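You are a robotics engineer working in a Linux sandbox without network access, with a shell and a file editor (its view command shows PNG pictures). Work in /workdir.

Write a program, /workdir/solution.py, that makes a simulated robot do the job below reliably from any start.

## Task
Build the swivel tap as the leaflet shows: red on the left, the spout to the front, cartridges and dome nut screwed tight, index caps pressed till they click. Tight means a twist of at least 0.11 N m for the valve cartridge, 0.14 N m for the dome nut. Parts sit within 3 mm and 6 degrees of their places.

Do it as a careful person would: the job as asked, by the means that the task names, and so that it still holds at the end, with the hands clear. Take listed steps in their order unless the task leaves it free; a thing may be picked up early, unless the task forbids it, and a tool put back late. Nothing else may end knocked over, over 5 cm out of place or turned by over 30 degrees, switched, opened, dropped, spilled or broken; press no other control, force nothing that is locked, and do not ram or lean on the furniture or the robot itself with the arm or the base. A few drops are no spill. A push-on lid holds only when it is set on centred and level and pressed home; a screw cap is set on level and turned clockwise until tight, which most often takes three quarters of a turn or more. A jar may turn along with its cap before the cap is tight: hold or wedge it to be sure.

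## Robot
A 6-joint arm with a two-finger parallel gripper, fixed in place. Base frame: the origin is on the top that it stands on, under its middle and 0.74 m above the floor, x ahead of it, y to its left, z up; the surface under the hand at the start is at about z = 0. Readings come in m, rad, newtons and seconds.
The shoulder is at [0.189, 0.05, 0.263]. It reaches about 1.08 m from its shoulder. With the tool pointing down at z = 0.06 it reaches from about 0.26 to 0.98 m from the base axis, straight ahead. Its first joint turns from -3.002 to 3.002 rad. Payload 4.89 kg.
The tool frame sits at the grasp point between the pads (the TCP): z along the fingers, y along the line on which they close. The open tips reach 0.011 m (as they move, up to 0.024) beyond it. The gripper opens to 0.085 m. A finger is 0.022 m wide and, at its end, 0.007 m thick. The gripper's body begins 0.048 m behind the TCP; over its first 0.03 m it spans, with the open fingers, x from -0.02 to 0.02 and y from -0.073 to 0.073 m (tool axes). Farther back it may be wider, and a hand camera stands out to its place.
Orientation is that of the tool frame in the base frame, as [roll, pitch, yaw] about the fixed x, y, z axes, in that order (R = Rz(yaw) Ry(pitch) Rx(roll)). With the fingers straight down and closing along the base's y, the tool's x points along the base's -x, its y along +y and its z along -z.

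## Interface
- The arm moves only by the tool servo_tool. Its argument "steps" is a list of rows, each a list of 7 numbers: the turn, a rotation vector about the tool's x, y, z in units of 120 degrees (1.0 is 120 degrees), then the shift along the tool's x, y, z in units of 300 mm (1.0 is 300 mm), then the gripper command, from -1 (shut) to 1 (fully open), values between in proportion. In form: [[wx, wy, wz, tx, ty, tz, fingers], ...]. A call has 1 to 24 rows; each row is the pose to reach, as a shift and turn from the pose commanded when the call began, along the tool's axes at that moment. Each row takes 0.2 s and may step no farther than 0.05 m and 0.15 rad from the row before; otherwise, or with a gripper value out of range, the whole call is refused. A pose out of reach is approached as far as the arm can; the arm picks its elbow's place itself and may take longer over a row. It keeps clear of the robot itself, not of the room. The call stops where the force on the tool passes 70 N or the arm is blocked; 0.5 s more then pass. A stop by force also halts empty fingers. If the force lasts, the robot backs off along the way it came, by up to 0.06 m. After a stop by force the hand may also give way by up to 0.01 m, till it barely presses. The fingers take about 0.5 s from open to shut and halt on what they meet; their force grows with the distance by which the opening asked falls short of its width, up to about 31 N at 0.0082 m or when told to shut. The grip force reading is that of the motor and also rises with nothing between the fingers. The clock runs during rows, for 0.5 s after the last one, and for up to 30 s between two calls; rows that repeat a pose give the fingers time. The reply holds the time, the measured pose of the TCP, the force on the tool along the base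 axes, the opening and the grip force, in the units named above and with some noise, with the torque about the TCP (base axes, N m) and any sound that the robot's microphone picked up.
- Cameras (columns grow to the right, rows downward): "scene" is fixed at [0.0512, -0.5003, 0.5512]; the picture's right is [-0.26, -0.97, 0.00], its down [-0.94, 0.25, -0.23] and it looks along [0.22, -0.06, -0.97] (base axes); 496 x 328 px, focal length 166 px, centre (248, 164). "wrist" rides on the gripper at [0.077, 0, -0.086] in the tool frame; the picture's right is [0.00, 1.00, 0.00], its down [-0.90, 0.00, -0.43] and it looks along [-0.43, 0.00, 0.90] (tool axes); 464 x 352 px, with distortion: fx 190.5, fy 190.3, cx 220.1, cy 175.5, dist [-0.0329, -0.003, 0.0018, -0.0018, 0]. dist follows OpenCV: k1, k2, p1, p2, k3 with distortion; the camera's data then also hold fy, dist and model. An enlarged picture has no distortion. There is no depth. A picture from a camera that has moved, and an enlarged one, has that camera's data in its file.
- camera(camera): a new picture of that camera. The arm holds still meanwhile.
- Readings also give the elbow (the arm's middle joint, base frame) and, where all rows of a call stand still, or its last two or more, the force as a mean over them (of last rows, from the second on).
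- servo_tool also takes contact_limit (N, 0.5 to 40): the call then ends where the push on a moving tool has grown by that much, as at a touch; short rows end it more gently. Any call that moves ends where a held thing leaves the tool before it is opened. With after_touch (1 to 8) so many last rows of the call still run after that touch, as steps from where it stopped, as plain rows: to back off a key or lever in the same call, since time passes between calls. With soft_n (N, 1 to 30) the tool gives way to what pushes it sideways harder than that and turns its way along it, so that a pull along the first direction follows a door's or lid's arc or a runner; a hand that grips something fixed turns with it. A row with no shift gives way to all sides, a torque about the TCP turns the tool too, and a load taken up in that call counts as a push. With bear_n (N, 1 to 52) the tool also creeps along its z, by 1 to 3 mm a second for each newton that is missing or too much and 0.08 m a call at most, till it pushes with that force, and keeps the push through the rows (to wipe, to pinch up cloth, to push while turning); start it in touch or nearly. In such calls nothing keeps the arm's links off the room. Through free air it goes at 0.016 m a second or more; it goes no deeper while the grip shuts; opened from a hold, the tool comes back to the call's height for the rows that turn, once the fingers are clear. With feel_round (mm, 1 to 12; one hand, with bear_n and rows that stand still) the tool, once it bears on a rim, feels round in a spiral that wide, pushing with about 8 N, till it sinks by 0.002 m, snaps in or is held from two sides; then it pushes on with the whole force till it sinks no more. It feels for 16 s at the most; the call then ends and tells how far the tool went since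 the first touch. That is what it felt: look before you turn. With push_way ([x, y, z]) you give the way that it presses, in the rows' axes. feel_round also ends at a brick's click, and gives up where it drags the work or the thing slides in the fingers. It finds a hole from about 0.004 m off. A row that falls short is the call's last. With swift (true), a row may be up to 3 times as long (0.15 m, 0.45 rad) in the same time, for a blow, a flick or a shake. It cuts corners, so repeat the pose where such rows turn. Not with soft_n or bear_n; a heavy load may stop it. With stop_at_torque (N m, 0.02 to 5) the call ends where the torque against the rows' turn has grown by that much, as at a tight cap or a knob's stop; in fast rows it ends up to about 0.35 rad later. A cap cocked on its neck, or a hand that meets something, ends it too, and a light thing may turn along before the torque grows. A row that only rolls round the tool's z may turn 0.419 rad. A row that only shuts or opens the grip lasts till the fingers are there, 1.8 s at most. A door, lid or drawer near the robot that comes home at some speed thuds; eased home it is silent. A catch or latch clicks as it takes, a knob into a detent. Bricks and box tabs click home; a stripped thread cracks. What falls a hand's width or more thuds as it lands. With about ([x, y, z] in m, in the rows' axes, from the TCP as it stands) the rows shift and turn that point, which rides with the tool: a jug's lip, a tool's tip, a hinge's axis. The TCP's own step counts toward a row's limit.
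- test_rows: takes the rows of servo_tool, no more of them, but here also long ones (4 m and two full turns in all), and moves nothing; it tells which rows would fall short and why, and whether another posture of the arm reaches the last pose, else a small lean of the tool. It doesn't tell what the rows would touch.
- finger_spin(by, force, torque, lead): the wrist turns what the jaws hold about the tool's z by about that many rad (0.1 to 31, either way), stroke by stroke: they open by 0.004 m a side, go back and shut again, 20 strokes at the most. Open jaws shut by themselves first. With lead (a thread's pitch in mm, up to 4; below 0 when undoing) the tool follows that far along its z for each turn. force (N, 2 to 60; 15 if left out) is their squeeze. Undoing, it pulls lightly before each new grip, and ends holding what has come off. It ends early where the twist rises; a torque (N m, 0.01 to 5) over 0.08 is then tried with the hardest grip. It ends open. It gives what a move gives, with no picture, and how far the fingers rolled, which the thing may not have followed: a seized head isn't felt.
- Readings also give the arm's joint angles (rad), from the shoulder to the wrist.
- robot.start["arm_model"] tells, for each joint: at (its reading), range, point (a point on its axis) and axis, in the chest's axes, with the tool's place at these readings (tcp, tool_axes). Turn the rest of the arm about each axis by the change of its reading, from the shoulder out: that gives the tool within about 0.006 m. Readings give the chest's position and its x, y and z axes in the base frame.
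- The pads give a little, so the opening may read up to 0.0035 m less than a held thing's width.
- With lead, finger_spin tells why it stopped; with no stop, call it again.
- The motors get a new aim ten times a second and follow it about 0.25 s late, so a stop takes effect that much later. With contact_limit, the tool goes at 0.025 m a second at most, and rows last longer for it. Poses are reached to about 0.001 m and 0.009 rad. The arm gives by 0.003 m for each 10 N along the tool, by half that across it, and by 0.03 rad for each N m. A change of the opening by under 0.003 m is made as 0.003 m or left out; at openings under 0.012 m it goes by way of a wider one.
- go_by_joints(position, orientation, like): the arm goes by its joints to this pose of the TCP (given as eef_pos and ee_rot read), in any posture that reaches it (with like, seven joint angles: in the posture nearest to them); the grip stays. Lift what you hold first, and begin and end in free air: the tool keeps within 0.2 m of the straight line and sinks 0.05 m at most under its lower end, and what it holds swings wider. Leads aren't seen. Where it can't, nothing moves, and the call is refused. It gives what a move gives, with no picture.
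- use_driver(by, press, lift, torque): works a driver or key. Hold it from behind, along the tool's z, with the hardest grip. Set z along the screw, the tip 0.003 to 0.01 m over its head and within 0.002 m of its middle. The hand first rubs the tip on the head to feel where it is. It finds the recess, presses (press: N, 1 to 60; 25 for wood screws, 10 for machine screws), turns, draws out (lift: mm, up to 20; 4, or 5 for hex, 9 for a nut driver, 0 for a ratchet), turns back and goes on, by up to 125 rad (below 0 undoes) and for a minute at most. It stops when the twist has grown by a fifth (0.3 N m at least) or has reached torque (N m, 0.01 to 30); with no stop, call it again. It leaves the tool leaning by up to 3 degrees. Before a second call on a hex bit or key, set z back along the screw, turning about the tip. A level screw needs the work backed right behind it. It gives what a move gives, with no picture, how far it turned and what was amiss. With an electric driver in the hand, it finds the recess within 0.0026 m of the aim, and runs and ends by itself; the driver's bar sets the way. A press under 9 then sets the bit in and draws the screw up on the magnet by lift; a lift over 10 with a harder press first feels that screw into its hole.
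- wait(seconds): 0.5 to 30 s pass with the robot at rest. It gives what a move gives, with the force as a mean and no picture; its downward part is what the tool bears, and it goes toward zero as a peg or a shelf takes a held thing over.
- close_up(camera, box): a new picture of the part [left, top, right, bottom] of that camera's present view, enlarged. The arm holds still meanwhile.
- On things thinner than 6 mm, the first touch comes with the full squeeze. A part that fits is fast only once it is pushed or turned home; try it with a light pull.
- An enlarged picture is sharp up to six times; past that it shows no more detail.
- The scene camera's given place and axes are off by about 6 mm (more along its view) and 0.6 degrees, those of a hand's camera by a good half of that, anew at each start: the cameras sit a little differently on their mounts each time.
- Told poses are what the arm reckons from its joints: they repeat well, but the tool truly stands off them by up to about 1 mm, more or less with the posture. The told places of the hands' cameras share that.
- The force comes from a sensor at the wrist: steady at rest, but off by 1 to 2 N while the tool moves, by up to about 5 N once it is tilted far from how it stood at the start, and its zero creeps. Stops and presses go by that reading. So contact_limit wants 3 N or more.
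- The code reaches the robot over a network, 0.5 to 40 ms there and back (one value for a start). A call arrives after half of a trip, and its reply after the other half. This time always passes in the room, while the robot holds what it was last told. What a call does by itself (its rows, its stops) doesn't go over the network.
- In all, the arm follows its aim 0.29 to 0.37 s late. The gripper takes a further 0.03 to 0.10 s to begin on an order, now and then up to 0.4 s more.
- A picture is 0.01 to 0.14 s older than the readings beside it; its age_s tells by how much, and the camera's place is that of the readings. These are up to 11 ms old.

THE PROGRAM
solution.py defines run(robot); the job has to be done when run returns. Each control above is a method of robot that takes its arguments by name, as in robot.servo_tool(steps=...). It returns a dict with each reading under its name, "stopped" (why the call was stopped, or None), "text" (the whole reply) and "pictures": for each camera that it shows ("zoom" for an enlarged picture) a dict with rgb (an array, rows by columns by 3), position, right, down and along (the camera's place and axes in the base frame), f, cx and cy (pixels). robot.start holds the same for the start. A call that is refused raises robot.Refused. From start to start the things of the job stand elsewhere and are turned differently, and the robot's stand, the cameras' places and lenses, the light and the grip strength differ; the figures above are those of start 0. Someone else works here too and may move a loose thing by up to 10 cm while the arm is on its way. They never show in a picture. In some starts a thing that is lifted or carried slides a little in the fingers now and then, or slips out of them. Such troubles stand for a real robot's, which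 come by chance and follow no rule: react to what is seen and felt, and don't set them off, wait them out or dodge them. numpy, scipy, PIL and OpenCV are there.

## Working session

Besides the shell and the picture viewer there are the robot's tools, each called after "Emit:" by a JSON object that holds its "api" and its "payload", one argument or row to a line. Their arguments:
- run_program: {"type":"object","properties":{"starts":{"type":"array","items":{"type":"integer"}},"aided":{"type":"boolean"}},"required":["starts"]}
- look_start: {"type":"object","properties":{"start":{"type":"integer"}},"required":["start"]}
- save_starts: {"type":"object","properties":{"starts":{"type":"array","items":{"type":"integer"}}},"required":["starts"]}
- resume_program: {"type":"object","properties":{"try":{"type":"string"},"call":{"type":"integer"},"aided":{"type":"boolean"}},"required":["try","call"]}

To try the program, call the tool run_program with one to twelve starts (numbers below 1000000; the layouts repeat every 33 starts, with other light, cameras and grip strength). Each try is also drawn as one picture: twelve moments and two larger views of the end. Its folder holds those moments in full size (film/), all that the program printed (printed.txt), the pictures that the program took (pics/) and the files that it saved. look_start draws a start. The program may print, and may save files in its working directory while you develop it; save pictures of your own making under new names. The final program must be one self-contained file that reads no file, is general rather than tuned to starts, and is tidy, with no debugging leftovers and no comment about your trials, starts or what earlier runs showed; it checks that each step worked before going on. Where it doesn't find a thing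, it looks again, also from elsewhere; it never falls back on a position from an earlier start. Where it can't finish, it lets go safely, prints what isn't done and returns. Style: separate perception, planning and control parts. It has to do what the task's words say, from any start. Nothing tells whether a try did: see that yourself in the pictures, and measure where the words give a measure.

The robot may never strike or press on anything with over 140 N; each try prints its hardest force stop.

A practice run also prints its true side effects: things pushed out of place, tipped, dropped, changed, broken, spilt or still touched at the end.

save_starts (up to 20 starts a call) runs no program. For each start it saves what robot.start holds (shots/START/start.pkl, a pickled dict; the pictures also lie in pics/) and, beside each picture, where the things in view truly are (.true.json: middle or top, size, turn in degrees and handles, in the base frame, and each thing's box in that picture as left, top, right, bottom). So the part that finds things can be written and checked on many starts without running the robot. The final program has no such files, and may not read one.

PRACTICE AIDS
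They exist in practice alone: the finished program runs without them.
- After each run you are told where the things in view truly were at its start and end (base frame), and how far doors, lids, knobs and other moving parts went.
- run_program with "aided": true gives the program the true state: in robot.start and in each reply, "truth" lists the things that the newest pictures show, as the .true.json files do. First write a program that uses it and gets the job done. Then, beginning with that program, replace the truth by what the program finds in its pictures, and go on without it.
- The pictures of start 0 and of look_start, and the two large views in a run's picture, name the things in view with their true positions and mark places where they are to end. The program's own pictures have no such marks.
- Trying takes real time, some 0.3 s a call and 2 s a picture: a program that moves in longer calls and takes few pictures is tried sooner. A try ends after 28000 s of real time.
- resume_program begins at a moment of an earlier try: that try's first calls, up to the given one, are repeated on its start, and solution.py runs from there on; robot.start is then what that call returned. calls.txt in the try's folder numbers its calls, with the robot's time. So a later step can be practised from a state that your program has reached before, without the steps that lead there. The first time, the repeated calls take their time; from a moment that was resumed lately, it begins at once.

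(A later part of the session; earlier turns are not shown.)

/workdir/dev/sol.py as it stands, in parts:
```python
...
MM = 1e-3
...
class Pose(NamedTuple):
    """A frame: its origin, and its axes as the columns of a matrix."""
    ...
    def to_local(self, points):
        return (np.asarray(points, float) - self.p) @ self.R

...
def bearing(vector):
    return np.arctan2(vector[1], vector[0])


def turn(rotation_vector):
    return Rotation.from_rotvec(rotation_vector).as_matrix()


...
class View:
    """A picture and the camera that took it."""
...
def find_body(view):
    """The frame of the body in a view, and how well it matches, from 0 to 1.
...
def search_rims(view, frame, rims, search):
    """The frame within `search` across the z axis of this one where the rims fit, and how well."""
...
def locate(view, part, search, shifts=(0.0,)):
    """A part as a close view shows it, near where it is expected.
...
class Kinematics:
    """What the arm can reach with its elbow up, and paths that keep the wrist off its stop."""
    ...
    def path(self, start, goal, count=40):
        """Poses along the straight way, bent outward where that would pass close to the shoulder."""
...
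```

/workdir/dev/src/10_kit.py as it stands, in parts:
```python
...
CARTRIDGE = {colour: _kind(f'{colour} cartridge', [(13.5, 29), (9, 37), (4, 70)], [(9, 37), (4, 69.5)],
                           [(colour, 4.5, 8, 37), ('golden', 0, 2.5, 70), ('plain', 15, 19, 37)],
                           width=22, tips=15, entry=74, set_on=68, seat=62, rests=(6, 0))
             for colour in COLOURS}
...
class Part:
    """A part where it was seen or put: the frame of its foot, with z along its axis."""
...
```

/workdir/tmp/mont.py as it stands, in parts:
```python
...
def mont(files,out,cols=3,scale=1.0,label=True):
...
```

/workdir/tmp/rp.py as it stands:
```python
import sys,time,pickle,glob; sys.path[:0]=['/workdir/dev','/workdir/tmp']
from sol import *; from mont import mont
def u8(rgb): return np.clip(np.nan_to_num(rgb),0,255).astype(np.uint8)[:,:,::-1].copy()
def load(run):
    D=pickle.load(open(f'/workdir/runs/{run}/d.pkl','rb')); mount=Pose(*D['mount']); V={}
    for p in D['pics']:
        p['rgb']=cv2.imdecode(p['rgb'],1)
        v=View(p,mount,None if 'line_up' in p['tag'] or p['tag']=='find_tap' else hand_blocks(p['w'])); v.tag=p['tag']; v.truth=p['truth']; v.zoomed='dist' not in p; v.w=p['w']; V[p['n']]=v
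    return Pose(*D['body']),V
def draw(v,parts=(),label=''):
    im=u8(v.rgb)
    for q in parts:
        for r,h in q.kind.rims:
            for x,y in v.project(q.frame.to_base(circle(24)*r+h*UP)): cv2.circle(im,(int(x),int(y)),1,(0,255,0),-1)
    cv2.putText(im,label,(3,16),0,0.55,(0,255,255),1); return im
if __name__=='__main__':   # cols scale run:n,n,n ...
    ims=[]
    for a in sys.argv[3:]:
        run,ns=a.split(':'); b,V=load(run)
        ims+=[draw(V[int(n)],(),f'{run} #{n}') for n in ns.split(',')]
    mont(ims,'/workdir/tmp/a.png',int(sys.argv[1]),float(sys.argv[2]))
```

```bash
cd /workdir; cat dev/src/50_job.py
```

```text
# ======================================================================================
# The job
# ======================================================================================

class Load(NamedTuple):
    """What is in the hand."""
    part: Part      # as it stood where it was picked up
    grip: Grip


class Job:
    """Looks, plans and moves, step by step, and checks each step before the next."""

    ATTEMPTS = 6
    CALIBRATION_POSES = [(-2.4, 0, 0.26), (-2.0, -0.05, 0.18), (-0.8, 0.05, 0.18),
                         (0.4, 0, 0.26), (1.0, -0.05, 0.18), (2.4, 0.05, 0.18)]     # spin, x on the body, height
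    NEAR_SURVEY = [(0, -0.11), (-0.3, -0.11), (-0.3, 0.11), (0, 0.11), (0.3, 0.11), (0.3, -0.11)]
    WIDE_SURVEY = [(0.48, -0.2), (0.16, -0.22), (-0.16, -0.22), (-0.48, -0.2),
                   (-0.48, 0.2), (-0.16, 0.17), (0.16, 0.17), (0.48, 0.2)]

    def __init__(self, robot):
        self.arm = Arm(robot)
        self.camera = Camera(robot, self.arm)
        self.bench = Bench(None)
        self.planner = Planner(self.arm.kinematics, self.bench)
        self.load = None
        self.to_do = list(STEPS)

    def run(self):
        try:
            self.find_tap()
            self.calibrate()
            self.survey()
            while self.to_do:
                self.build(*self.to_do[0])
                self.to_do.pop(0)
        except Trouble as trouble:
            print(f'Stopped: {trouble}.')
        self.withdraw()
        for kind, station in self.to_do:
            print(f'Not done: {kind.name} at the {station} station.')

    def build(self, kind, station):
        seated = self.bench.seated(kind, station)
        for _ in range(self.ATTEMPTS):
            try:
                self.make_room(seated)
                self.fetch(kind)
                self.set_on(seated)
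                self.fasten(seated)
                self.check_seat(seated)
                self.bench.built.append(seated)
                return
            except Trouble as trouble:
                print(f'{kind.name}: {trouble}.')
                self.recover()
        raise Trouble(f'the {kind.name} could not be fitted')

    # ---- getting about ---------------------------------------------------------------

    def go(self, options):
        """Travels to the first of the options that the arm can reach, and gives it."""
        points = hand_points(self.arm.asked_opening if self.load is None else self.load.grip.width)[::3]
        if self.load is not None:
            held = Part(self.load.part.kind, self.load.grip.hold.inverse())
            points = np.concatenate([points, held.surface()])
        refused = []
        for option in islice(options, 400):
            if any(gap(option.above.p, pose.p) < 0.05 and np.linalg.norm(turn_between(option.above.R, pose.R)) < 0.15
                   for pose in refused):
                continue
            onward = [] if option.target is None else [option.target]
            for route in self.planner.routes(self.arm.aim, option.above, points):
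                if self.arm.can_reach(*route, *onward):
                    self.arm.travel(*route)
                    return option
            refused.append(option.above)
        raise Trouble('there is no way to get there')

    def rise(self, height):
        """Takes the tool straight up to this height."""
        if height > self.arm.aim.p[2]:
            self.arm.travel(self.arm.aim.at_height(height), pace=0.5)

    def withdraw(self):
        """Sets down what is held, and takes the hand away from the work."""
        try:
            self.let_go()
            if self.bench.body is not None:
                self.go([Option(0, self.planner.over_tap(0.32))])
        except Trouble as trouble:
            print(f'While withdrawing: {trouble}.')

    # ---- looking ---------------------------------------------------------------------

    def look_at(self, place, distance, radius):
        self.go(self.planner.viewpoints(self.arm.aim, place, distance))
        return self.camera.close(place, radius)

    def find_tap(self):
        """Finds the body from afar, then from straight above."""
        for picture in (self.camera.scene, self.camera.whole):
            body, _ = find_body(picture())
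            if body is None:
                continue
            self.bench.body = body
            above = self.planner.over_tap(0.38, self.arm.kinematics.spin(self.arm.aim))
            if self.arm.can_reach(above):
                self.arm.travel(above)
            else:
                self.arm.jump(above)
            view = self.look_at(point(body.p, 0.05), 0.36, 0.15)
            self.bench.body, match = find_body(view)
            if match > 0.5 and dots_shown(view, self.bench.body) > 0.5:
                return
        self.bench.body = None
        raise Trouble('the body of the tap is not to be seen')

    def calibrate(self):
        """Measures the body's place and the camera's mount from views of the bare body."""
        body, views = self.bench.body, []
        for spin, x, z in self.CALIBRATION_POSES:
            pose = self.arm.kinematics.with_spin(body.to_base([x, -0.02, z]), -UP, spin)
            if self.arm.can_reach(pose):
                self.arm.travel(pose)
                views.append(self.camera.close(body.to_base([0, -0.02, 0.06]), 0.085))
        for search in (12 * MM, 6 * MM, 3 * MM):
            sightings = [sighting for view in views for sighting in sight_marks(view, body, search)]
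            if len(sightings) < 8:
                raise Trouble('the marks on the body do not show')
            self.camera.mount, body, error = solve_mount(sightings, body)
        if error > 0.8 * MM:
            raise Trouble('the views of the body do not agree')
        self.bench.body = body

    def survey(self):
        """Finds all loose parts anew; if some are missing, it looks on from other places."""
        bench, wanted = self.bench, [kind for kind, _ in self.to_do]
        close_views, whole_views = [], []
        for places in (self.NEAR_SURVEY, self.WIDE_SURVEY):
            for xy in places:
                try:
                    close_views.append(self.look_at(bench.body.to_base(point(xy, 0)), 0.42, 0.2))
                except Trouble:
                    continue
                if bench.ground is None:
                    whole_views.append(self.camera.whole())
            bench.ground = bench.ground or Ground(whole_views, bench.body)
            bench.loose = find_parts(close_views, Grid(bench.body, (0.62, 0.33), 1.5 * MM), bench.body, wanted)
            if len(bench.loose) == len(wanted):
                break
        bench.stand = find_stand(bench.loose) or bench.stand

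    def look_closely(self, part, search, shifts, in_hand=False):
        """A part as it shows near where it should be; None if it doesn't."""
        middle = part.frame.to_base(np.mean([height for _, height in part.kind.rims]) * UP)
        view = self.camera.close(middle, part.kind.radius + search + 0.014, in_hand)
        seen = locate(view, part, search, shifts)
        return seen if seen.score > 0.55 else None

    # ---- taking and setting down -----------------------------------------------------

    def make_room(self, seated):
        """Moves away the parts that would be hard to get at once this one is on the tap."""
        for part in self.planner.hemmed_in(self.arm.aim, seated):
            if part.kind is not seated.kind:
                self.pick(part)
                self.set_down()

    def fetch(self, kind):
        """Takes a part of this kind in a grip that it can be fitted with."""
        for _ in range(4):
            parts = [part for part in self.bench.loose if part.kind is kind]
            if not parts:
                raise Trouble('it is nowhere to be seen')

            def best_cost(part):
                return min((option.cost for option in self.planner.grips(self.arm.aim, part)), default=99)

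            self.pick(min(parts, key=best_cost))
            if self.load.grip.use == 'fit':
                return
            self.set_down()
        raise Trouble('no good grip on it was found')

    def approach(self, part):
        """Brings the open hand over a part, which is looked at closely; gives the grip to take."""
        for _ in range(3):
            option = self.go(self.planner.grips(self.arm.aim, part))
            self.arm.set_opening(option.grip.opening)
            expected = part.frame
            if lean(part.frame) > 0.5:
                view = self.camera.close(part.frame.to_base(TUBE[2]), 0.1)
                seen = SpoutFinder([view]).refine_lying(part)
                seen = seen if seen.score > 0.2 else None
            else:
                seen = self.look_closely(part, 8 * MM, [rest - part.frame.p[2] for rest in part.kind.rests])
            if seen is None:
                raise Trouble(f'the {part.kind.name} is not where it was')
            part.frame = seen.frame
            if np.linalg.norm(seen.frame.p - expected.p) < 4 * MM:
                break
        return option.grip

    def pick(self, part):
        grip = self.approach(part)
        pose = part.frame.carry(grip.hold)
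        above = pose.at_height(self.arm.aim.p[2])
        self.arm.travel(above)
        self.arm.settle_at(above.p)
        if self.arm.probe(pose.p - above.p + 0.01 * UP, 6, 8 * MM):
            raise Trouble(f'the hand met something on its way down to the {part.kind.name}')
        self.arm.settle_at(pose.p + 0.01 * UP)
        if self.arm.probe(-0.01 * UP, 6, 3 * MM) and self.arm.pose.p[2] > pose.p[2] + 3 * MM:
            raise Trouble(f'the hand met something beside the {part.kind.name}')
        self.arm.set_opening(0)
        if abs(self.arm.opening - grip.width) > 4.5 * MM:
            raise Trouble(f'the fingers did not close on the {part.kind.name} as they should')
        self.bench.loose.remove(part)
        self.load = Load(part, grip)
        if self.arm.probe(0.04 * UP, 15, 8 * MM):
            raise Trouble(f'the {part.kind.name} does not come free')
        self.rise(above.p[2])
        self.check_load()

    def check_load(self):
        if self.arm.opening < self.load.grip.width - 6 * MM:
            name, self.load = self.load.part.kind.name, None
            raise Trouble(f'the {name} slipped out of the fingers')

    def held(self):
        """The held part where the grip has it."""
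        return Part(self.load.part.kind, self.arm.pose.carry(self.load.grip.hold.inverse()))

    def set_down(self):
        """Stands the held part on a free spot of the table."""
        part, grip = self.load
        option = self.go(self.planner.set_downs(self.arm.aim, part, grip))
        self.check_load()
        self.arm.probe(option.target.p - option.above.p + 0.015 * UP, 5, 8 * MM) or self.arm.probe(-0.019 * UP, 4, 2 * MM)
        self.arm.set_opening(grip.opening)
        self.bench.loose.append(Part(part.kind, option.target.carry(grip.hold.inverse())))
        self.load = None
        self.rise(option.above.p[2])

    def let_go(self):
        """Leaves the hand empty and clear of what it was working on."""
        if self.load is not None and self.arm.opening > self.load.grip.width - 6 * MM:
            self.arm.probe(max(self.planner.OVER_TAP - self.held().frame.p[2], 0.01) * UP, 20, 8 * MM)
            self.set_down()
        self.load = None
        self.arm.set_opening(min(self.arm.opening + 8 * MM, FULL_OPENING))
        self.rise(0.12)

    def recover(self):
        self.let_go()
        self.survey()

    # ---- fitting ---------------------------------------------------------------------

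    def line_up(self, seated):
        """Brings the held part, as the camera shows it, upright over its station."""
        for _ in range(3):
            self.check_load()
            expected = self.held()
            seen = self.look_closely(expected, 6 * MM, (0.0, -5 * MM, -10 * MM), in_hand=True)
            if seen is None:
                raise Trouble('it does not show in the hand')
            self.load = Load(self.load.part, self.load.grip._replace(hold=seen.frame.inverse().carry(self.arm.pose)))
            miss = point(seated.frame.p - seen.frame.p, 0)
            if lean(seen.frame) > np.radians(12):
                raise Trouble('it has tipped in the fingers')
            if lean(seen.frame) > np.radians(1.5):
                upright = Pose(seen.frame.p + miss, turn(np.cross(seen.frame.R[:, 2], UP)) @ seen.frame.R)
                self.arm.travel(upright.carry(self.load.grip.hold), pace=0.3)
            elif np.linalg.norm(miss) > 1.5 * MM:
                self.arm.settle_at(self.arm.pose.p + miss)
            else:
                return

    def set_on(self, seated):
        """Sets the held part on its station, as far down as it goes without fastening."""
        kind = seated.kind

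        def above(height):
            return self.held().frame.p[2] - height

        self.go(self.planner.fittings(self.arm.aim, seated, self.load.grip))
        self.line_up(seated)
        if self.arm.probe(-above(kind.entry + 4 * MM) * UP, 6, 6 * MM):
            raise Trouble('it met something over its station')
        self.arm.settle_at(self.arm.pose.p + point(seated.frame.p - self.held().frame.p, 0), 0.3 * MM)
        for limit in (6, 14):
            self.arm.probe(-(above(kind.set_on) + 2 * MM) * UP, limit, 3 * MM)
            if above(kind.set_on) < 2.5 * MM:
                return
        self.arm.bear(10, feel_round=4)
        self.arm.probe(-max(above(kind.set_on) + 2 * MM, MM) * UP, 12, 3 * MM)
        if above(kind.set_on) > 2.5 * MM:
            raise Trouble('it does not go on')

    def fasten(self, seated):
        """Screws the part tight or presses it home where it needs that, and takes the hand off."""
        kind, grip, clicks = seated.kind, self.load.grip, self.arm.clicks
        self.load = None
        if kind in THREADS:
            if not any(self.arm.screw(*THREADS[kind]) for _ in range(6)):
                raise Trouble('it does not get tight')
        self.arm.set_opening(grip.width + 10 * MM)
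        self.rise(max(self.arm.aim.p[2] + 0.03, 0.17))
        if kind in CAP.values():
            self.press_home(seated, clicks)

    def press_home(self, seated, clicks):
        """Presses a cap with the shut fingers until it clicks."""
        self.arm.set_opening(0)
        contact = seated.top + tip_reach(0) * UP
        self.arm.travel(Pose(contact + 8 * MM * UP, self.arm.aim.R))
        for limit in (20, 38):
            self.arm.probe((contact[2] - 0.02 - self.arm.pose.p[2]) * UP, limit, 2 * MM)
            if self.arm.clicks > clicks:
                break
        else:
            self.arm.bear(50)
        self.rise(contact[2] + 0.035)
        self.arm.set_opening(0.04)
        if self.arm.clicks == clicks:
            raise Trouble('it did not click')

    def check_seat(self, seated):
        seen = self.look_closely(seated, 5 * MM, (0.0, 5 * MM, 10 * MM))
        if seen is None or np.linalg.norm(seen.frame.p - seated.frame.p) > 2.5 * MM or lean(seen.frame) > np.radians(5):
            raise Trouble('it does not sit in its place')


def run(robot):
    Job(robot).run()
```

```bash
cd /workdir; ls runs/019_start3 runs/019_start3/film | head -40; sed -n '/line_up/,+60p' runs/019_start3/log.txt | head -70 | cut -c1-220
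```

```text
runs/019_start3:
calls.txt
d.pkl
film
film.png
log.txt
pics
printed.txt
solution.py

runs/019_start3/film:
00_0s.png
01_18s.png
02_46s.png
03_79s.png
04_121s.png
05_151s.png
06_188s.png
07_267s.png
08_348s.png
09_463s.png
10_596s.png
11_711s.png
      line_up <red cartridge [523.9, -131.5, 62.0] lean 0.0 yaw -90.0 s 1.00>
        look_closely #69 <red cartridge [523.4, -131.3, 151.8] lean 0.4 yaw 30.1 s 1.00>   -> <red cartridge [528.1, -127.1, 150.1] lean 3.1 yaw 30.2 s 0.61> 0.3s
          truth valve cartridge [0.524, -0.132, 0.187] -1.0 0
      #70 93s servo_ 5  [521.9, -135.4, 191.5] F [0.2, 0.6, -1.4] w 22.0 30.2 
        look_closely #71 <red cartridge [524.4, -131.1, 150.7] lean 0.2 yaw 30.0 s 1.00>   -> <red cartridge [526.6, -139.6, 147.6] lean 3.3 yaw 30.1 s 0.64> 0.3s
          truth valve cartridge [0.523, -0.136, 0.188] -1.0 3
      #72 95s servo_ 5  [520.3, -128.9, 191.8] F [-0.2, 0.2, -1.0] w 22.0 30.8 
        look_closely #73 <red cartridge [523.6, -131.2, 147.6] lean 0.2 yaw 30.1 s 1.00>   -> <red cartridge [523.7, -131.2, 147.6] lean 0.2 yaw 30.1 s 0.67> 0.2s
          truth valve cartridge [0.521, -0.129, 0.188] -1.0 6
      #74 99s servo_ 12 {'contact_limit': 6} [520.3, -129.1, 122.3] F [0.1, 0.3, -0.8] w 22.0 30.5 
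      #75 100s servo_ 5 {'contact_limit': 6} [520.3, -129.1, 112.7] F [0.0, 0.2, 0.3] w 22.0 30.5 stopped in row 5: the force on the tool changed by as much as was asked; the commanded pose now lies on the row's line, as
    fasten <red cartridge [523.9, -131.5, 62.0] lean 0.0 yaw -90.0 s 1.00>
      #76 120s finger 0 {'by': 14.0, 'force': 20, 'torque': 0.2, 'lead': 2.0} [520.2, -129.1, 109.2] F [0.1, 0.6, -0.3] w 0.0 24.8 fingers rolled: 2.618 the grip shut on nothing
      #77 123s finger 0 {'by': 14.0, 'force': 20, 'torque': 0.2, 'lead': 2.0} [520.2, -129.2, 109.2] F [0.1, 0.2, -0.5] w 0.0 24.7 fingers rolled: 0.0 the jaws are shut, and hold nothing
      #78 125s finger 0 {'by': 14.0, 'force': 20, 'torque': 0.2, 'lead': 2.0} [520.2, -129.1, 109.2] F [0.1, 0.5, -0.1] w 0.0 24.6 fingers rolled: 0.0 the jaws are shut, and hold nothing
      #79 127s finger 0 {'by': 14.0, 'force': 20, 'torque': 0.2, 'lead': 2.0} [520.2, -129.2, 109.2] F [0.2, 0.3, -0.4] w 0.0 25.0 fingers rolled: 0.0 the jaws are shut, and hold nothing
      #80 129s finger 0 {'by': 14.0, 'force': 20, 'torque': 0.2, 'lead': 2.0} [520.2, -129.2, 109.2] F [0.2, 0.7, -0.2] w 0.0 25.4 fingers rolled: 0.0 the jaws are shut, and hold nothing
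      #81 131s finger 0 {'by': 14.0, 'force': 20, 'torque': 0.2, 'lead': 2.0} [520.2, -129.2, 109.2] F [0.1, 0.2, -0.3] w 0.0 24.9 fingers rolled: 0.0 the jaws are shut, and hold nothing
    !! fasten it does not get tight
    recover
      let_go
      #82 132s servo_ 1  [520.2, -129.2, 109.2] F [0.3, 0.4, -0.1] w 8.0 0.0 
      #83 134s servo_ 3  [520.0, -129.0, 119.8] F [0.3, 0.2, -1.0] w 8.0 0.0 
      survey
      #85 137s servo_ 12  [663.8, -240.9, 323.9] F [-0.3, 0.7, -0.7] w 8.0 0.1 
        go #85  -> <opt 0.07 [664.1, -241.5, 324.0] > 0.0s
      #88 140s servo_ 12  [355.8, -274.2, 324.9] F [0.6, 0.8, -0.6] w 8.0 0.0 
        go #88  -> <opt 0.13 [355.5, -273.6, 324.0] > 0.0s
      #91 143s servo_ 10  [354.8, -54.1, 324.0] F [0.1, 0.2, -0.6] w 8.0 0.1 
        go #91  -> <opt 0.10 [355.6, -53.6, 324.0] > 0.0s
      #94 146s servo_ 12  [662.1, -38.5, 323.8] F [-0.7, 0.6, -0.9] w 8.0 0.0 
        go #94  -> <opt 0.13 [662.0, -38.1, 324.0] > 0.0s
      #97 151s servo_ 21  [867.8, -77.0, 323.8] F [-0.3, 0.5, -0.5] w 8.0 0.1 
        go #97  -> <opt 0.14 [867.8, -77.2, 324.0] > 0.0s
      #100 154s servo_ 10  [844.8, -273.7, 323.9] F [-0.2, 0.6, -0.7] w 8.0 0.1 
        go #100  -> <opt 0.09 [844.2, -273.7, 324.0] > 0.0s
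      #103 171s servo_ 9  [914.6, -375.8, 282.8] F [-0.8, 0.2, -0.5] w 8.0 0.1 
        go #103  -> <opt 0.76 [914.5, -375.9, 282.4] > 0.0s
      #106 174s servo_ 10  [697.7, -368.3, 323.7] F [0.0, 0.1, -0.7] w 8.0 0.1 
        go #106  -> <opt 0.09 [697.8, -368.1, 324.0] > 0.0s
      #109 177s servo_ 13  [377.9, -334.0, 323.8] F [0.1, 0.1, -0.3] w 8.0 0.1 
        go #109  -> <opt 0.13 [377.8, -334.8, 324.0] > 0.0s
      #111 refused row 15, 16, 17, 18, 19, 20, 21, 22, 23, 24 (row 15: the arm would meet the robot's body; short by 0.025 m and 
      #112 refused row 18, 19, 20, 21, 22, 23, 24 (row 18: the arm would meet the robot's body; short by 0.061 m and 0.157 rad; n
      #113 refused row 15, 16, 17, 18, 19, 20, 21, 22, 23, 24 (row 15: the arm would meet the robot's body; short by 0.026 m and 
      #114 refused row 18, 19, 20, 21, 22, 23, 24 (row 18: the arm would meet the robot's body; short by 0.064 m and 0.14 rad; no
      #115 refused row 15, 16, 17, 18, 19, 20, 21, 22, 23, 24 (row 15: the arm would meet the robot's body; short by 0.024 m and 
      #116 refused row 18, 19, 20, 21, 22, 23, 24 (row 18: the arm would meet the robot's body; short by 0.062 m and 0.105 rad; n
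      #117 refused row 15, 16, 17, 18, 19, 20, 21, 22, 23, 24 (row 15: the arm would meet the robot's body; short by 0.017 m and 
      #118 refused row 18, 19, 20, 21, 22, 23, 24 (row 18: the arm would meet the robot's body; short by 0.054 m and 0.07 rad; no
      #119 refused row 16, 17, 18, 19, 20, 21, 22, 23, 24 (row 16: the arm would meet the robot's body; short by 0.037 m and 0.14
      #120 refused row 18, 19, 20, 21, 22, 23, 24 (row 18: the arm would meet the robot's body; short by 0.035 m and 0.035 rad; n
      #122 183s servo_ 24  [152.2, -387.0, 323.9] F [0.5, 0.8, -0.5] w 8.0 0.1 
      #123 184s servo_ 2  [152.2, -387.0, 323.9] F [0.6, 0.8, -0.4] w 8.0 0.0 
        go #123  -> <opt 0.18 [152.0, -387.1, 324.0] > 0.1s
      #126 188s servo_ 24  [172.7, -197.0, 313.6] F [0.1, 0.8, -0.2] w 8.0 0.1 stopped in row 9: the arm was blocked (upper arm on something outside); the commanded pose is now the measured one
        !! go a free move ended early: stopped in row 9: the arm was blocked (upper arm on something outside); the commanded pose is now the measured one
      #128 191s servo_ 17  [220.0, -173.0, 314.5] F [0.1, 0.7, -0.1] w 8.0 0.1 stopped in row 6: the arm was blocked (upper arm on something outside); the commanded pose is now the measured one
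        !! go a free move ended early: stopped in row 6: the arm was blocked (upper arm on something outside); the commanded pose is now the measured one
      #130 196s servo_ 21  [815.9, 70.8, 323.7] F [-0.3, 0.1, -0.1] w 8.0 0.2 
        go #130  -> <opt 0.26 [815.6, 70.6, 324.0] > 0.0s
```

```bash
cd /workdir/tmp; python3 rp.py 3 1 019_start3:69,71,73
```

```text
(no output)
```

View /workdir/tmp/a.png

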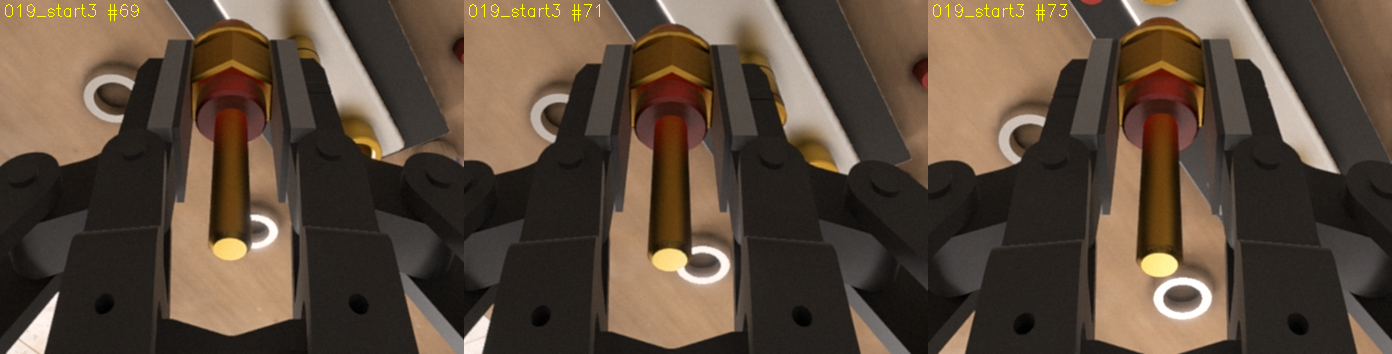

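```bash
cd /workdir/tmp; cat > t20.py <<'E'
from rp import *
b,V=load('019_start3')
import re
L=open('/workdir/runs/019_start3/log.txt').read().split('\n')
for l in L[:400]:
    if '#6' in l[:12] and 'servo' in l: print(l[:150])
    if 'look_closely #5' in l or 'look_closely #6' in l: print(l[:230])
v=V[69]
exp=Part(CARTRIDGE['red'],Pose(np.array([523.4,-131.3,151.8])*MM,turn([0,0,0.5])))
ims=[]
a=Part(exp.kind,*search_rims(v,exp.frame,exp.kind.rims,6*MM)); print(a.frame.p,a.score)
c=locate(v,exp,6*MM,(0,-5*MM,-10*MM)); print(c.frame.p,c.score)
for q in (exp,a,c): ims.append(draw(v,[q]))
ims=[cv2.resize(i[0:280,130:330],None,fx=2.2,fy=2.2) for i in ims]
mont(ims,'/workdir/tmp/a.png',3,1)
E
python3 t20.py; grep -n "blocked" /workdir/runs/019_start*/log.txt | cut -c1-200; cat /workdir/runs/019_start3/calls.txt | sed -n 124,129p | cut -c1-300
```

```text
        look_closely #52 <red cartridge [934.9, 7.2, 6.0] lean 0.0 yaw 0.0 s 0.43>   -> <red cartridge [934.3, 7.7, 6.0] lean 0.0 yaw 0.0 s 0.88> 0.1s
      #60 79s servo_ 2  [934.2, 7.0, 55.1] F [-0.2, 0.1, -0.1] w 36.5 0.1 
      #61 80s servo_ 2  [934.2, 7.0, 55.0] F [-0.4, 0.2, -0.2] w 36.5 0.0 
      #62 81s servo_ 2  [934.9, 8.5, 54.9] F [-0.1, -0.1, -0.4] w 36.5 0.1 
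      #63 82s servo_ 4 {'contact_limit': 6} [934.6, 8.3, 44.7] F [-0.1, 0.2, 0.1] w 36.5 0.0 
      #64 83s servo_ 1  [934.6, 8.3, 44.9] F [0.4, 0.0, 0.7] w 22.0 31.1 
      #65 86s servo_ 5 {'contact_limit': 15} [934.6, 8.4, 84.8] F [-0.1, 0.1, -1.7] w 22.0 30.5 
      #66 87s servo_ 5  [934.5, 8.6, 118.9] F [0.0, 0.0, -1.7] w 22.0 30.9 
      #68 91s servo_ 14  [523.2, -131.1, 190.7] F [0.6, 0.4, -1.3] w 22.0 30.6 
        look_closely #69 <red cartridge [523.4, -131.3, 151.8] lean 0.4 yaw 30.1 s 1.00>   -> <red cartridge [528.1, -127.1, 150.1] lean 3.1 yaw 30.2 s 0.61> 0.3s
[ 0.52447833 -0.13242064  0.1518    ] 0.4626943212410986
[ 0.52358593 -0.1322611   0.1477745 ] 0.7360515494579876
/workdir/runs/019_start2/log.txt:333:      #279 560s servo_ 24  [173.3, -197.3, 312.9] F [-0.8, 0.5, -0.2] w 56.3 0.0 stopped in row 9: the arm was blocked (upper arm on something outside); the comman
/workdir/runs/019_start2/log.txt:334:        !! go a free move ended early: stopped in row 9: the arm was blocked (upper arm on something outside); the commanded pose is now the measured one
/workdir/runs/019_start2/log.txt:335:      #281 562s servo_ 17  [220.4, -162.2, 314.0] F [-0.6, 0.3, -0.6] w 56.3 0.0 stopped in row 6: the arm was blocked; the commanded pose is now the measured one
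/workdir/runs/019_start2/log.txt:336:        !! go a free move ended early: stopped in row 6: the arm was blocked; the commanded pose is now the measured one
/workdir/runs/019_start2/log.txt:388:      #332 646s servo_ 24  [171.6, -197.9, 313.1] F [-0.7, 0.8, -0.5] w 64.4 0.1 stopped in row 9: the arm was blocked (upper arm on something outside); the comman
/workdir/runs/019_start2/log.txt:389:        !! go a free move ended early: stopped in row 9: the arm was blocked (upper arm on something outside); the commanded pose is now the measured one
/workdir/runs/019_start2/log.txt:390:      #334 649s servo_ 17  [217.5, -176.6, 314.5] F [-0.6, 0.9, -0.3] w 64.4 0.1 stopped in row 6: the arm was blocked (upper arm on something outside); the comman
/workdir/runs/019_start2/log.txt:391:        !! go a free move ended early: stopped in row 6: the arm was blocked (upper arm on something outside); the commanded pose is now the measured one
/workdir/runs/019_start2/log.txt:443:      #385 733s servo_ 24  [172.9, -197.9, 314.8] F [-0.4, 1.0, -0.7] w 72.5 0.0 stopped in row 9: the arm was blocked (upper arm on something outside); the comman
/workdir/runs/019_start2/log.txt:444:        !! go a free move ended early: stopped in row 9: the arm was blocked (upper arm on something outside); the commanded pose is now the measured one
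/workdir/runs/019_start2/log.txt:445:      #387 735s servo_ 17  [219.3, -163.3, 315.2] F [-0.4, 0.3, -0.5] w 72.5 0.0 stopped in row 6: the arm was blocked; the commanded pose is now the measured one
/workdir/runs/019_start2/log.txt:446:        !! go a free move ended early: stopped in row 6: the arm was blocked; the commanded pose is now the measured one
/workdir/runs/019_start2/log.txt:498:      #438 819s servo_ 24  [171.9, -197.0, 314.9] F [-0.5, 1.0, -0.7] w 80.4 0.1 stopped in row 9: the arm was blocked (upper arm on something outside); the comman
/workdir/runs/019_start2/log.txt:499:        !! go a free move ended early: stopped in row 9: the arm was blocked (upper arm on something outside); the commanded pose is now the measured one
/workdir/runs/019_start2/log.txt:500:      #440 820s servo_ 17  [216.3, -164.5, 315.7] F [-0.9, 0.4, -0.9] w 80.4 0.0 stopped in row 6: the arm was blocked; the commanded pose is now the measured one
/workdir/runs/019_start2/log.txt:501:        !! go a free move ended early: stopped in row 6: the arm was blocked; the commanded pose is now the measured one
/workdir/runs/019_start2/log.txt:553:      #491 904s servo_ 24  [172.6, -197.9, 315.7] F [-0.5, 0.5, -0.9] w 85.1 0.1 stopped in row 9: the arm was blocked (upper arm on something outside); the comman
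/workdir/runs/019_start2/log.txt:554:        !! go a free move ended early: stopped in row 9: the arm was blocked (upper arm on something outside); the commanded pose is now the measured one
/workdir/runs/019_start2/log.txt:555:      #493 906s servo_ 17  [223.5, -159.7, 315.5] F [-0.6, 0.1, -1.1] w 85.1 0.1 stopped in row 6: the arm was blocked; the commanded pose is now the measured one
/workdir/runs/019_start2/log.txt:556:        !! go a free move ended early: stopped in row 6: the arm was blocked; the commanded pose is now the measured one
/workdir/runs/019_start2/log.txt:608:      #544 989s servo_ 24  [172.8, -197.4, 313.0] F [-0.5, 1.2, -0.6] w 85.1 0.0 stopped in row 9: the arm was blocked (upper arm on something outside); the comman
/workdir/runs/019_start2/log.txt:609:        !! go a free move ended early: stopped in row 9: the arm was blocked (upper arm on something outside); the commanded pose is now the measured one
/workdir/runs/019_start2/log.txt:610:      #546 991s servo_ 17  [218.8, -163.2, 313.8] F [-0.3, 0.3, -0.8] w 85.1 0.0 stopped in row 6: the arm was blocked; the commanded pose is now the measured one
/workdir/runs/019_start2/log.txt:611:        !! go a free move ended early: stopped in row 6: the arm was blocked; the commanded pose is now the measured one
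/workdir/runs/019_start3/log.txt:120:      #126 188s servo_ 24  [172.7, -197.0, 313.6] F [0.1, 0.8, -0.2] w 8.0 0.1 stopped in row 9: the arm was blocked (upper arm on something outside); the commande
/workdir/runs/019_start3/log.txt:121:        !! go a free move ended early: stopped in row 9: the arm was blocked (upper arm on something outside); the commanded pose is now the measured one
/workdir/runs/019_start3/log.txt:122:      #128 191s servo_ 17  [220.0, -173.0, 314.5] F [0.1, 0.7, -0.1] w 8.0 0.1 stopped in row 6: the arm was blocked (upper arm on something outside); the commande
/workdir/runs/019_start3/log.txt:123:        !! go a free move ended early: stopped in row 6: the arm was blocked (upper arm on something outside); the commanded pose is now the measured one
/workdir/runs/019_start3/log.txt:179:      #179 285s servo_ 24  [173.5, -185.0, 313.7] F [0.1, 0.2, -0.5] w 16.0 0.0 stopped in row 9: the arm was blocked (upper arm on something outside); the command
/workdir/runs/019_start3/log.txt:180:        !! go a free move ended early: stopped in row 9: the arm was blocked (upper arm on something outside); the commanded pose is now the measured one
/workdir/runs/019_start3/log.txt:181:      #181 287s servo_ 17  [175.1, -195.5, 312.6] F [0.2, 0.8, -0.5] w 16.0 0.1 stopped in row 4: the arm was blocked (upper arm on something outside); the command
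/workdir/runs/019_start3/log.txt:182:        !! go a free move ended early: stopped in row 4: the arm was blocked (upper arm on something outside); the commanded pose is now the measured one
/workdir/runs/019_start3/log.txt:238:      #232 384s servo_ 24  [173.6, -197.5, 314.5] F [0.1, 1.0, -0.6] w 24.0 0.2 stopped in row 9: the arm was blocked (upper arm on something outside); the command
/workdir/runs/019_start3/log.txt:239:        !! go a free move ended early: stopped in row 9: the arm was blocked (upper arm on something outside); the commanded pose is now the measured one
/workdir/runs/019_start3/log.txt:240:      #234 387s servo_ 17  [229.0, -166.9, 314.8] F [0.5, 0.9, -0.5] w 24.0 0.1 stopped in row 7: the arm was blocked; the commanded pose is now the measured one
/workdir/runs/019_start3/log.txt:241:        !! go a free move ended early: stopped in row 7: the arm was blocked; the commanded pose is now the measured one
/workdir/runs/019_start3/log.txt:297:      #285 482s servo_ 24  [173.1, -196.9, 312.8] F [0.5, 1.0, -0.1] w 32.0 0.0 stopped in row 9: the arm was blocked (upper arm on something outside); the command
/workdir/runs/019_start3/log.txt:298:        !! go a free move ended early: stopped in row 9: the arm was blocked (upper arm on something outside); the commanded pose is now the measured one
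/workdir/runs/019_start3/log.txt:299:      #287 485s servo_ 17  [225.0, -169.3, 313.5] F [0.4, 0.7, -0.3] w 32.0 0.2 stopped in row 7: the arm was blocked (upper arm on something outside); the command
/workdir/runs/019_start3/log.txt:300:        !! go a free move ended early: stopped in row 7: the arm was blocked (upper arm on something outside); the commanded pose is now the measured one
/workdir/runs/019_start3/log.txt:356:      #338 582s servo_ 24  [174.1, -197.5, 314.6] F [-0.1, 0.7, -0.1] w 40.0 0.1 stopped in row 9: the arm was blocked (upper arm on something outside); the comman
/workdir/runs/019_start3/log.txt:357:        !! go a free move ended early: stopped in row 9: the arm was blocked (upper arm on something outside); the commanded pose is now the measured one
/workdir/runs/019_start3/log.txt:358:      #340 585s servo_ 17  [224.1, -170.9, 315.1] F [0.3, 0.8, -0.4] w 40.0 0.0 stopped in row 7: the arm was blocked (upper arm on something outside); the command
/workdir/runs/019_start3/log.txt:359:        !! go a free move ended early: stopped in row 7: the arm was blocked (upper arm on something outside); the commanded pose is now the measured one
/workdir/runs/019_start3/log.txt:415:      #391 681s servo_ 24  [173.0, -184.5, 311.4] F [0.2, 0.5, 0.0] w 48.0 0.0 stopped in row 9: the arm was blocked (upper arm on something outside); the commande
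/workdir/runs/019_start3/log.txt:416:        !! go a free move ended early: stopped in row 9: the arm was blocked (upper arm on something outside); the commanded pose is now the measured one
/workdir/runs/019_start3/log.txt:417:      #393 682s servo_ 17  [174.4, -183.7, 312.2] F [-0.5, 0.2, -0.2] w 48.0 0.0 stopped in row 3: the arm was blocked; the commanded pose is now the measured one
/workdir/runs/019_start3/log.txt:418:        !! go a free move ended early: stopped in row 3: the arm was blocked; the commanded pose is now the measured one
/workdir/runs/019_start3/log.txt:419:      #395 683s servo_ 24  [176.8, -182.9, 311.8] F [-0.4, 0.2, -0.4] w 48.0 0.0 stopped in row 4: the arm was blocked; the commanded pose is now the measured one
/workdir/runs/019_start3/log.txt:420:        !! go a free move ended early: stopped in row 4: the arm was blocked; the commanded pose is now the measured one
/workdir/runs/019_start3/log.txt:421:      #397 684s servo_ 24  [182.5, -181.3, 311.5] F [-0.4, 0.0, -0.2] w 48.0 0.2 stopped in row 4: the arm was blocked; the commanded pose is now the measured one
/workdir/runs/019_start3/log.txt:422:        !! go a free move ended early: stopped in row 4: the arm was blocked; the commanded pose is now the measured one
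124 184.0 s close_up
125 184.1 s test_rows
126 188.0 s servo_tool
127 188.1 s test_rows
128 190.6 s servo_tool
129 190.7 s test_rows
```

View /workdir/tmp/a.png

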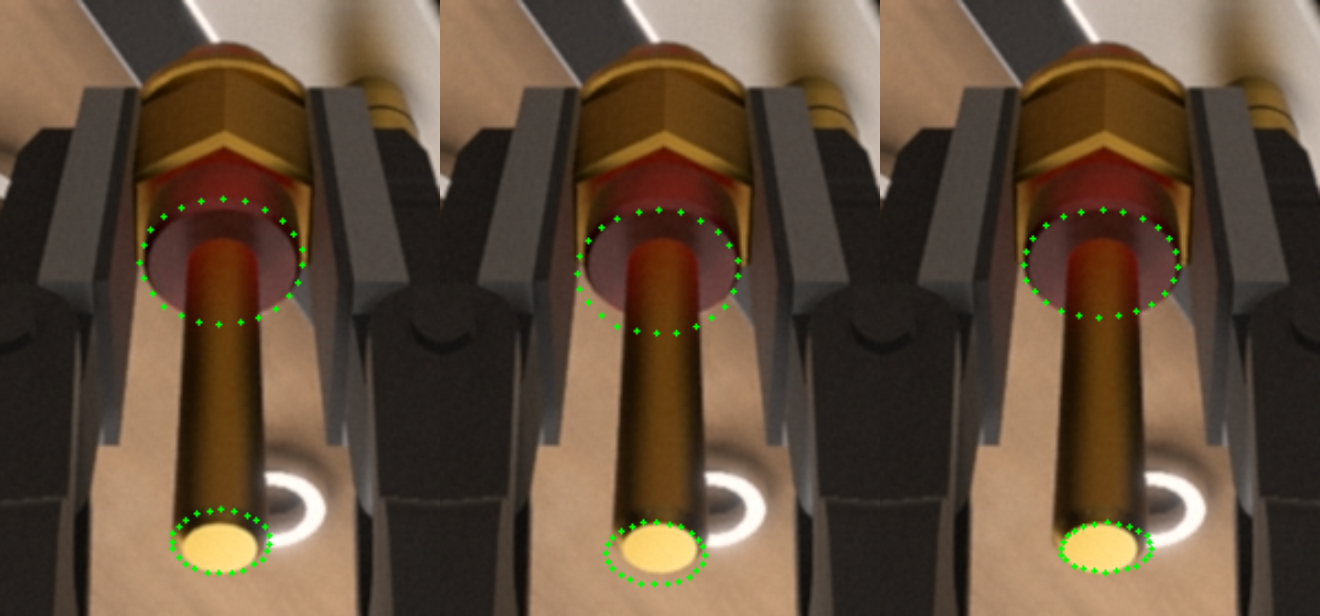

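View /workdir/runs/019_start3/film/06_188s.png

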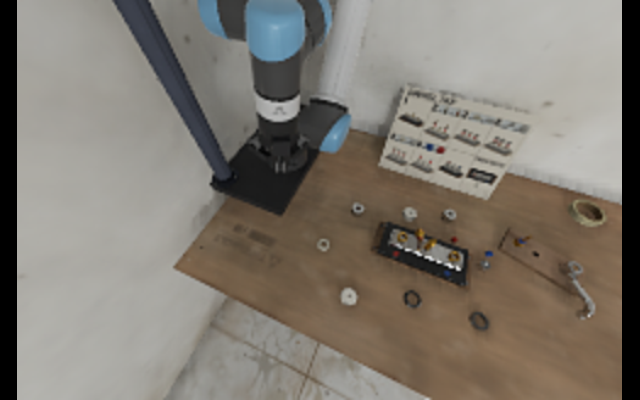

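```bash
cd /workdir/tmp; cat > t21.py <<'E'
from rp import *
import re,os
rows=[]
for run in sorted(glob.glob('/workdir/runs/01[89]_*')):
    run=os.path.basename(run)
    b,V=load(run)
    L=open(f'/workdir/runs/{run}/log.txt').read().split('\n')
    for l in L:
        m=re.search(r'look_closely #(\d+) <(.*?) \[(.*?)\] lean (\S+) yaw (\S+) s \S+> +-> (?:<(.*?) \[(.*?)\] lean (\S+) yaw (\S+) s (\S+)>)?',l)
        if m:
            n=int(m[1]); v=V[n]
            rows.append(dict(run=run,n=n,name=m[2],exp=np.array(eval(m[3]))*MM,lean=float(m[4]),yaw=float(m[5]),seen=None if m[7] is None else np.array(eval(m[7]))*MM,slean=m[8],score=m[10],tag=v.tag,view=v,body=b))
pickle.dump(rows,open('looks.pkl','wb'))
for r in rows:
    if 'line_up' in r['tag'] and 'cartr' in r['name']:
        v=r['view']; d=None if r['seen'] is None else np.round((r['seen']-r['exp'])@v.tool.R/MM,1)
        print(r['run'],r['n'],r['name'],d,r['slean'],r['score'],round(v.w/MM,1))
E
python3 t21.py; ls -la looks.pkl; python3 - <<'E'
import pickle,glob,numpy as np
for f in sorted(glob.glob('/workdir/shots/*/start.pkl'),key=lambda f:int(f.split('/')[-2])):
    s=pickle.load(open(f,'rb')); print(f.split('/')[-2],np.round(s['eef_pos'],3),s['elbow'],s['joint angles'])
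E
```

```text
018_start5 92 red cartridge [-0.   0.1  0. ] 0.2 0.86 22.0
018_start5 97 red cartridge [-0.2  0.2 -0. ] 0.2 0.86 22.0
018_start5 124 blue cartridge [-0.7  0.5  0. ] 0.2 0.82 22.0
019_start0 133 red cartridge [0.2 0.4 0. ] 0.4 0.76 25.0
019_start0 160 blue cartridge [1.  0.2 0. ] 0.3 0.73 25.0
019_start1 69 red cartridge [ 0.3 -0.6  0. ] 0.1 0.82 22.0
019_start1 104 blue cartridge [-0.1 -0.6 -0. ] 0.1 0.74 24.8
019_start11 68 red cartridge [1.4 0.1 0. ] 0.1 0.75 24.8
019_start11 103 blue cartridge [0.5 0.1 0. ] 0.2 0.81 22.4
019_start2 69 red cartridge [-0.4  0.3  0. ] 0.3 0.82 22.1
019_start2 102 blue cartridge [0.9 0.4 0. ] 0.2 0.81 22.1
019_start2 107 blue cartridge [0. 0. 0.] 0.2 0.78 22.1
019_start3 69 red cartridge [-2.   6.   1.7] 3.1 0.61 22.0
019_start3 71 red cartridge [-6.3 -6.2  2.9] 3.3 0.64 22.0
019_start3 73 red cartridge [-0.1  0.  -0. ] 0.2 0.67 22.0
019_start4 67 red cartridge [ 0.8 -0.1 -0. ] 0.4 0.84 24.4
019_start4 96 blue cartridge [ 0.4  0.1 -0. ] 0.2 0.88 25.2
019_start6 70 red cartridge [ 2.7 -0.1  0. ] 0.1 0.74 21.9
019_start6 75 red cartridge [-3.2  0.1  3.1] 0.7 0.82 21.9
019_start6 80 red cartridge [-0.1 -0.1  0. ] 0.7 0.82 21.9
019_start6 111 blue cartridge [ 0.7 -0.3  0. ] 0.1 0.81 25.2
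019_start7 63 red cartridge [ 0.  -0.1 -0. ] 0.4 0.82 23.6
019_start7 87 blue cartridge [ 0.6 -0.1 -0. ] 0.1 0.81 24.7
019_start9 68 red cartridge [ 1.6 -0.3 -0. ] 0.2 0.84 24.7
019_start9 73 red cartridge [0. 0. 0.] 0.2 0.82 24.7
019_start9 100 blue cartridge [ 1.2 -0.3 -0. ] 0.1 0.83 24.7
-rw-r--r-- 1 agent agent 881396619 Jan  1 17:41 looks.pkl
0 [ 0.318 -0.295  0.397] [0.022, 0.1171, 0.67] [-1.201, -0.293, 0.0, 1.944, 1.653, 1.573, -1.203]
1 [ 0.486 -0.062  0.387] [-0.008, 0.0412, 0.681] [-0.461, -0.187, 0.0, 1.89, 1.705, 1.573, -0.463]
2 [ 0.49  -0.205  0.341] [0.0489, 0.0189, 0.687] [-0.73, -0.049, 0.0, 1.888, 1.841, 1.571, -0.73]
3 [ 0.276 -0.36   0.403] [0.047, 0.0921, 0.6781] [-1.356, -0.218, 0.0, 1.873, 1.655, 1.571, -1.354]
4 [ 0.538 -0.112  0.401] [0.0481, 0.0137, 0.6881] [-0.506, -0.04, 0.0, 1.724, 1.686, 1.571, -0.506]
5 [0.306 0.333 0.333] [-0.0149, -0.044, 0.679] [0.606, -0.206, 0.0, 2.046, 1.84, 1.571, 0.606]
6 [ 0.511 -0.145  0.307] [0.0541, 0.0129, 0.6881] [-0.599, -0.03, 0.0, 1.963, 1.934, 1.571, -0.599]
7 [0.61  0.169 0.313] [0.147, 0.0129, 0.6789] [0.063, 0.208, 0.0, 1.686, 1.895, 1.571, 0.063]
8 [ 0.461 -0.185  0.335] [0.0241, 0.043, 0.684] [-0.74, -0.131, 0.0, 1.979, 1.847, 1.571, -0.738]
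9 [ 0.583 -0.174  0.325] [0.1149, -0.0269, 0.6838] [-0.567, 0.143, 0.0, 1.73, 1.873, 1.571, -0.565]
10 [-0.195 -0.751  0.353] [-0.0721, -0.2581, 0.5739] [-2.068, 0.752, 0.0, 0.764, 1.517, 1.571, -2.068]
11 [ 0.398 -0.5    0.311] [0.108, -0.1041, 0.6719] [-1.201, 0.272, 0.0, 1.607, 1.88, 1.571, -1.201]
12 [ 0.446 -0.378  0.302] [0.096, -0.0449, 0.6839] [-1.026, 0.134, 0.0, 1.801, 1.937, 1.571, -1.025]
13 [0.383 0.353 0.395] [0.031, -0.009, 0.6871] [0.546, -0.068, 0.0, 1.768, 1.7, 1.571, 0.545]
14 [ 0.538 -0.28   0.359] [0.1041, -0.0333, 0.6849] [-0.773, 0.127, 0.0, 1.656, 1.784, 1.573, -0.775]
15 [ 0.54  -0.252  0.307] [0.107, -0.0331, 0.6839] [-0.733, 0.134, 0.0, 1.787, 1.923, 1.569, -0.733]
16 [ 0.404 -0.18   0.392] [-0.0191, 0.0968, 0.669] [-0.833, -0.298, 0.0, 1.962, 1.662, 1.573, -0.831]
17 [ 0.544 -0.229  0.308] [0.103, -0.0261, 0.6851] [-0.696, 0.117, 0.0, 1.806, 1.925, 1.571, -0.696]
18 [ 0.272 -0.554  0.393] [0.079, -0.087, 0.679] [-1.433, 0.211, 0.0, 1.471, 1.681, 1.571, -1.433]
19 [ 0.424 -0.427  0.356] [0.093, -0.0531, 0.683] [-1.107, 0.148, 0.0, 1.644, 1.792, 1.567, -1.105]
```

```bash
cd /workdir/tmp; rm looks.pkl; cat > t22.py <<'E'
from rp import *
import json,re
np.set_printoptions(precision=3,suppress=True,linewidth=200)
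for k in range(20):
    s=pickle.load(open(f'/workdir/shots/{k}/start.pkl','rb'))
    T=[]
    for f in glob.glob(f'/workdir/shots/{k}/**/*.true.json',recursive=True):
        j=json.load(open(f)); T+= j if isinstance(j,list) else j.get('things',[])
    b,m=find_body(View(s['pictures']['scene']))
    K=Kinematics(s)
    print(k,'base in body',b.to_local([0,0,0])[:2],'j1 axis',b.to_local(K.shoulder)[:2],'robot x',np.round(np.degrees(-bearing(b.R[:,0]))), 'cam',b.to_local(s['pictures']['scene']['position']),'j1',K.shoulder)
print(s['arm_model']); print(vars(K))
E
python3 t22.py
```

```text
0 base in body [ 0.602 -0.184] j1 axis [ 0.56  -0.226] robot x -135.0 cam [0.212 0.134 0.551] j1 [0.06  0.    0.263]
1 base in body [ 0.608 -0.116] j1 axis [ 0.548 -0.116] robot x 180.0 cam [ 0.387 -0.613  0.713] j1 [0.06  0.    0.263]
2 base in body [-0.592  0.136] j1 axis [-0.533  0.136] robot x -0.0 cam [-0.538 -0.362  0.553] j1 [ 0.059 -0.     0.263]
3 base in body [-0.588  0.14 ] j1 axis [-0.528  0.141] robot x -0.0 cam [-0.189 -0.357  0.712] j1 [0.06  0.001 0.263]
4 base in body [ 0.592 -0.224] j1 axis [ 0.532 -0.224] robot x 180.0 cam [0.37  0.272 0.553] j1 [ 0.06  -0.     0.263]
5 base in body [ 0.559 -0.191] j1 axis [ 0.556 -0.131] robot x 93.0 cam [ 0.057 -0.166  0.711] j1 [ 0.06  -0.     0.263]
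6 base in body [ 0.529 -0.272] j1 axis [ 0.491 -0.225] robot x 129.0 cam [-0.225 -0.366  0.713] j1 [ 0.06  -0.     0.263]
7 base in body [ 0.596 -0.18 ] j1 axis [ 0.536 -0.18 ] robot x 180.0 cam [0.196 0.316 0.713] j1 [0.06  0.    0.263]
8 base in body [-0.54   0.092] j1 axis [-0.48   0.092] robot x -0.0 cam [-0.319 -0.405  0.712] j1 [0.06  0.    0.263]
9 base in body [ 0.6  -0.06] j1 axis [ 0.54 -0.06] robot x 180.0 cam [ 0.201 -0.555  0.554] j1 [0.06  0.    0.263]
10 base in body [-0.44  -0.247] j1 axis [-0.443 -0.187] robot x 93.0 cam [0.188 0.183 0.712] j1 [ 0.06  -0.     0.263]
11 base in body [-0.578  0.203] j1 axis [-0.518  0.199] robot x -3.0 cam [-0.551 -0.298  0.553] j1 [0.06  0.    0.263]
12 base in body [ 0.569 -0.169] j1 axis [ 0.509 -0.176] robot x -174.0 cam [0.465 0.32  0.553] j1 [0.06  0.    0.263]
13 base in body [ 0.544 -0.056] j1 axis [ 0.484 -0.056] robot x 180.0 cam [ 0.493 -0.552  0.713] j1 [0.06  0.    0.263]
14 base in body [ 0.54 -0.22] j1 axis [ 0.48 -0.22] robot x 180.0 cam [0.487 0.28  0.713] j1 [0.06  0.    0.263]
15 base in body [ 0.597 -0.065] j1 axis [ 0.554 -0.107] robot x -135.0 cam [-0.02   0.238  0.712] j1 [0.06  0.    0.263]
16 base in body [ 0.584 -0.239] j1 axis [ 0.524 -0.236] robot x 177.0 cam [0.558 0.26  0.713] j1 [0.06  0.    0.263]
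17 base in body [ 0.592 -0.172] j1 axis [ 0.532 -0.172] robot x 180.0 cam [0.369 0.326 0.552] j1 [0.06  0.    0.263]
18 base in body [ 0.592 -0.176] j1 axis [ 0.532 -0.176] robot x 180.0 cam [0.192 0.322 0.712] j1 [ 0.06  -0.     0.263]
19 base in body [-0.584  0.148] j1 axis [-0.525  0.148] robot x -0.0 cam [-0.531 -0.348  0.554] j1 [ 0.059 -0.     0.263]
{'at': [-1.10619, 0.14783, 0.0, 1.6441, 1.79245, 1.56818, -1.10444], 'range': [[-2.96706, 2.96706], [-1.65806, 1.95477], [0.0, 0.0], [0.03491, 2.86234], [-1.15192, 4.76475], [-2.96706, 2.96706], [-3.05433, 3.05433]], 'point': [[0.06, 0.0, 0.0], [0.1834, 0.0618, 0.0], [0.1834, 0.0618, 0.0], [0.0943, -0.0528, 0.4204], [0.2656, -0.3947, 0.3345], [0.3792, -0.3378, 0.3345], [0.4243, -0.4272, 0.2346]], 'axis': [[0.0, 0.0, 1.0], [0.894, 0.448, 0.0], [0.0, 0.0, 0.0], [0.894, 0.448, 0.0], [-0.894, -0.448, 0.0], [-0.448, 0.894, -0.0007], [0.0027, 0.0006, -1.0]], 'slides': [False, False, False, False, False, False, False], 'tcp': [0.4246, -0.4271, 0.0925], 'tool_axes': [[-1.0, 0.0018, -0.0027], [0.0018, 1.0, 0.0006], [0.0027, 0.0006, -1.0]]}
{'shoulder': array([ 0.059, -0.   ,  0.263]), 'upper_arm': np.float64(0.425013243438084), 'forearm': np.float64(0.39192970297286733), 'wrist_link': np.float64(0.10005847000000005), 'side_offset': np.float64(0.13403039999999997), 'hand_length': np.float64(0.24206356111325078)}
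```

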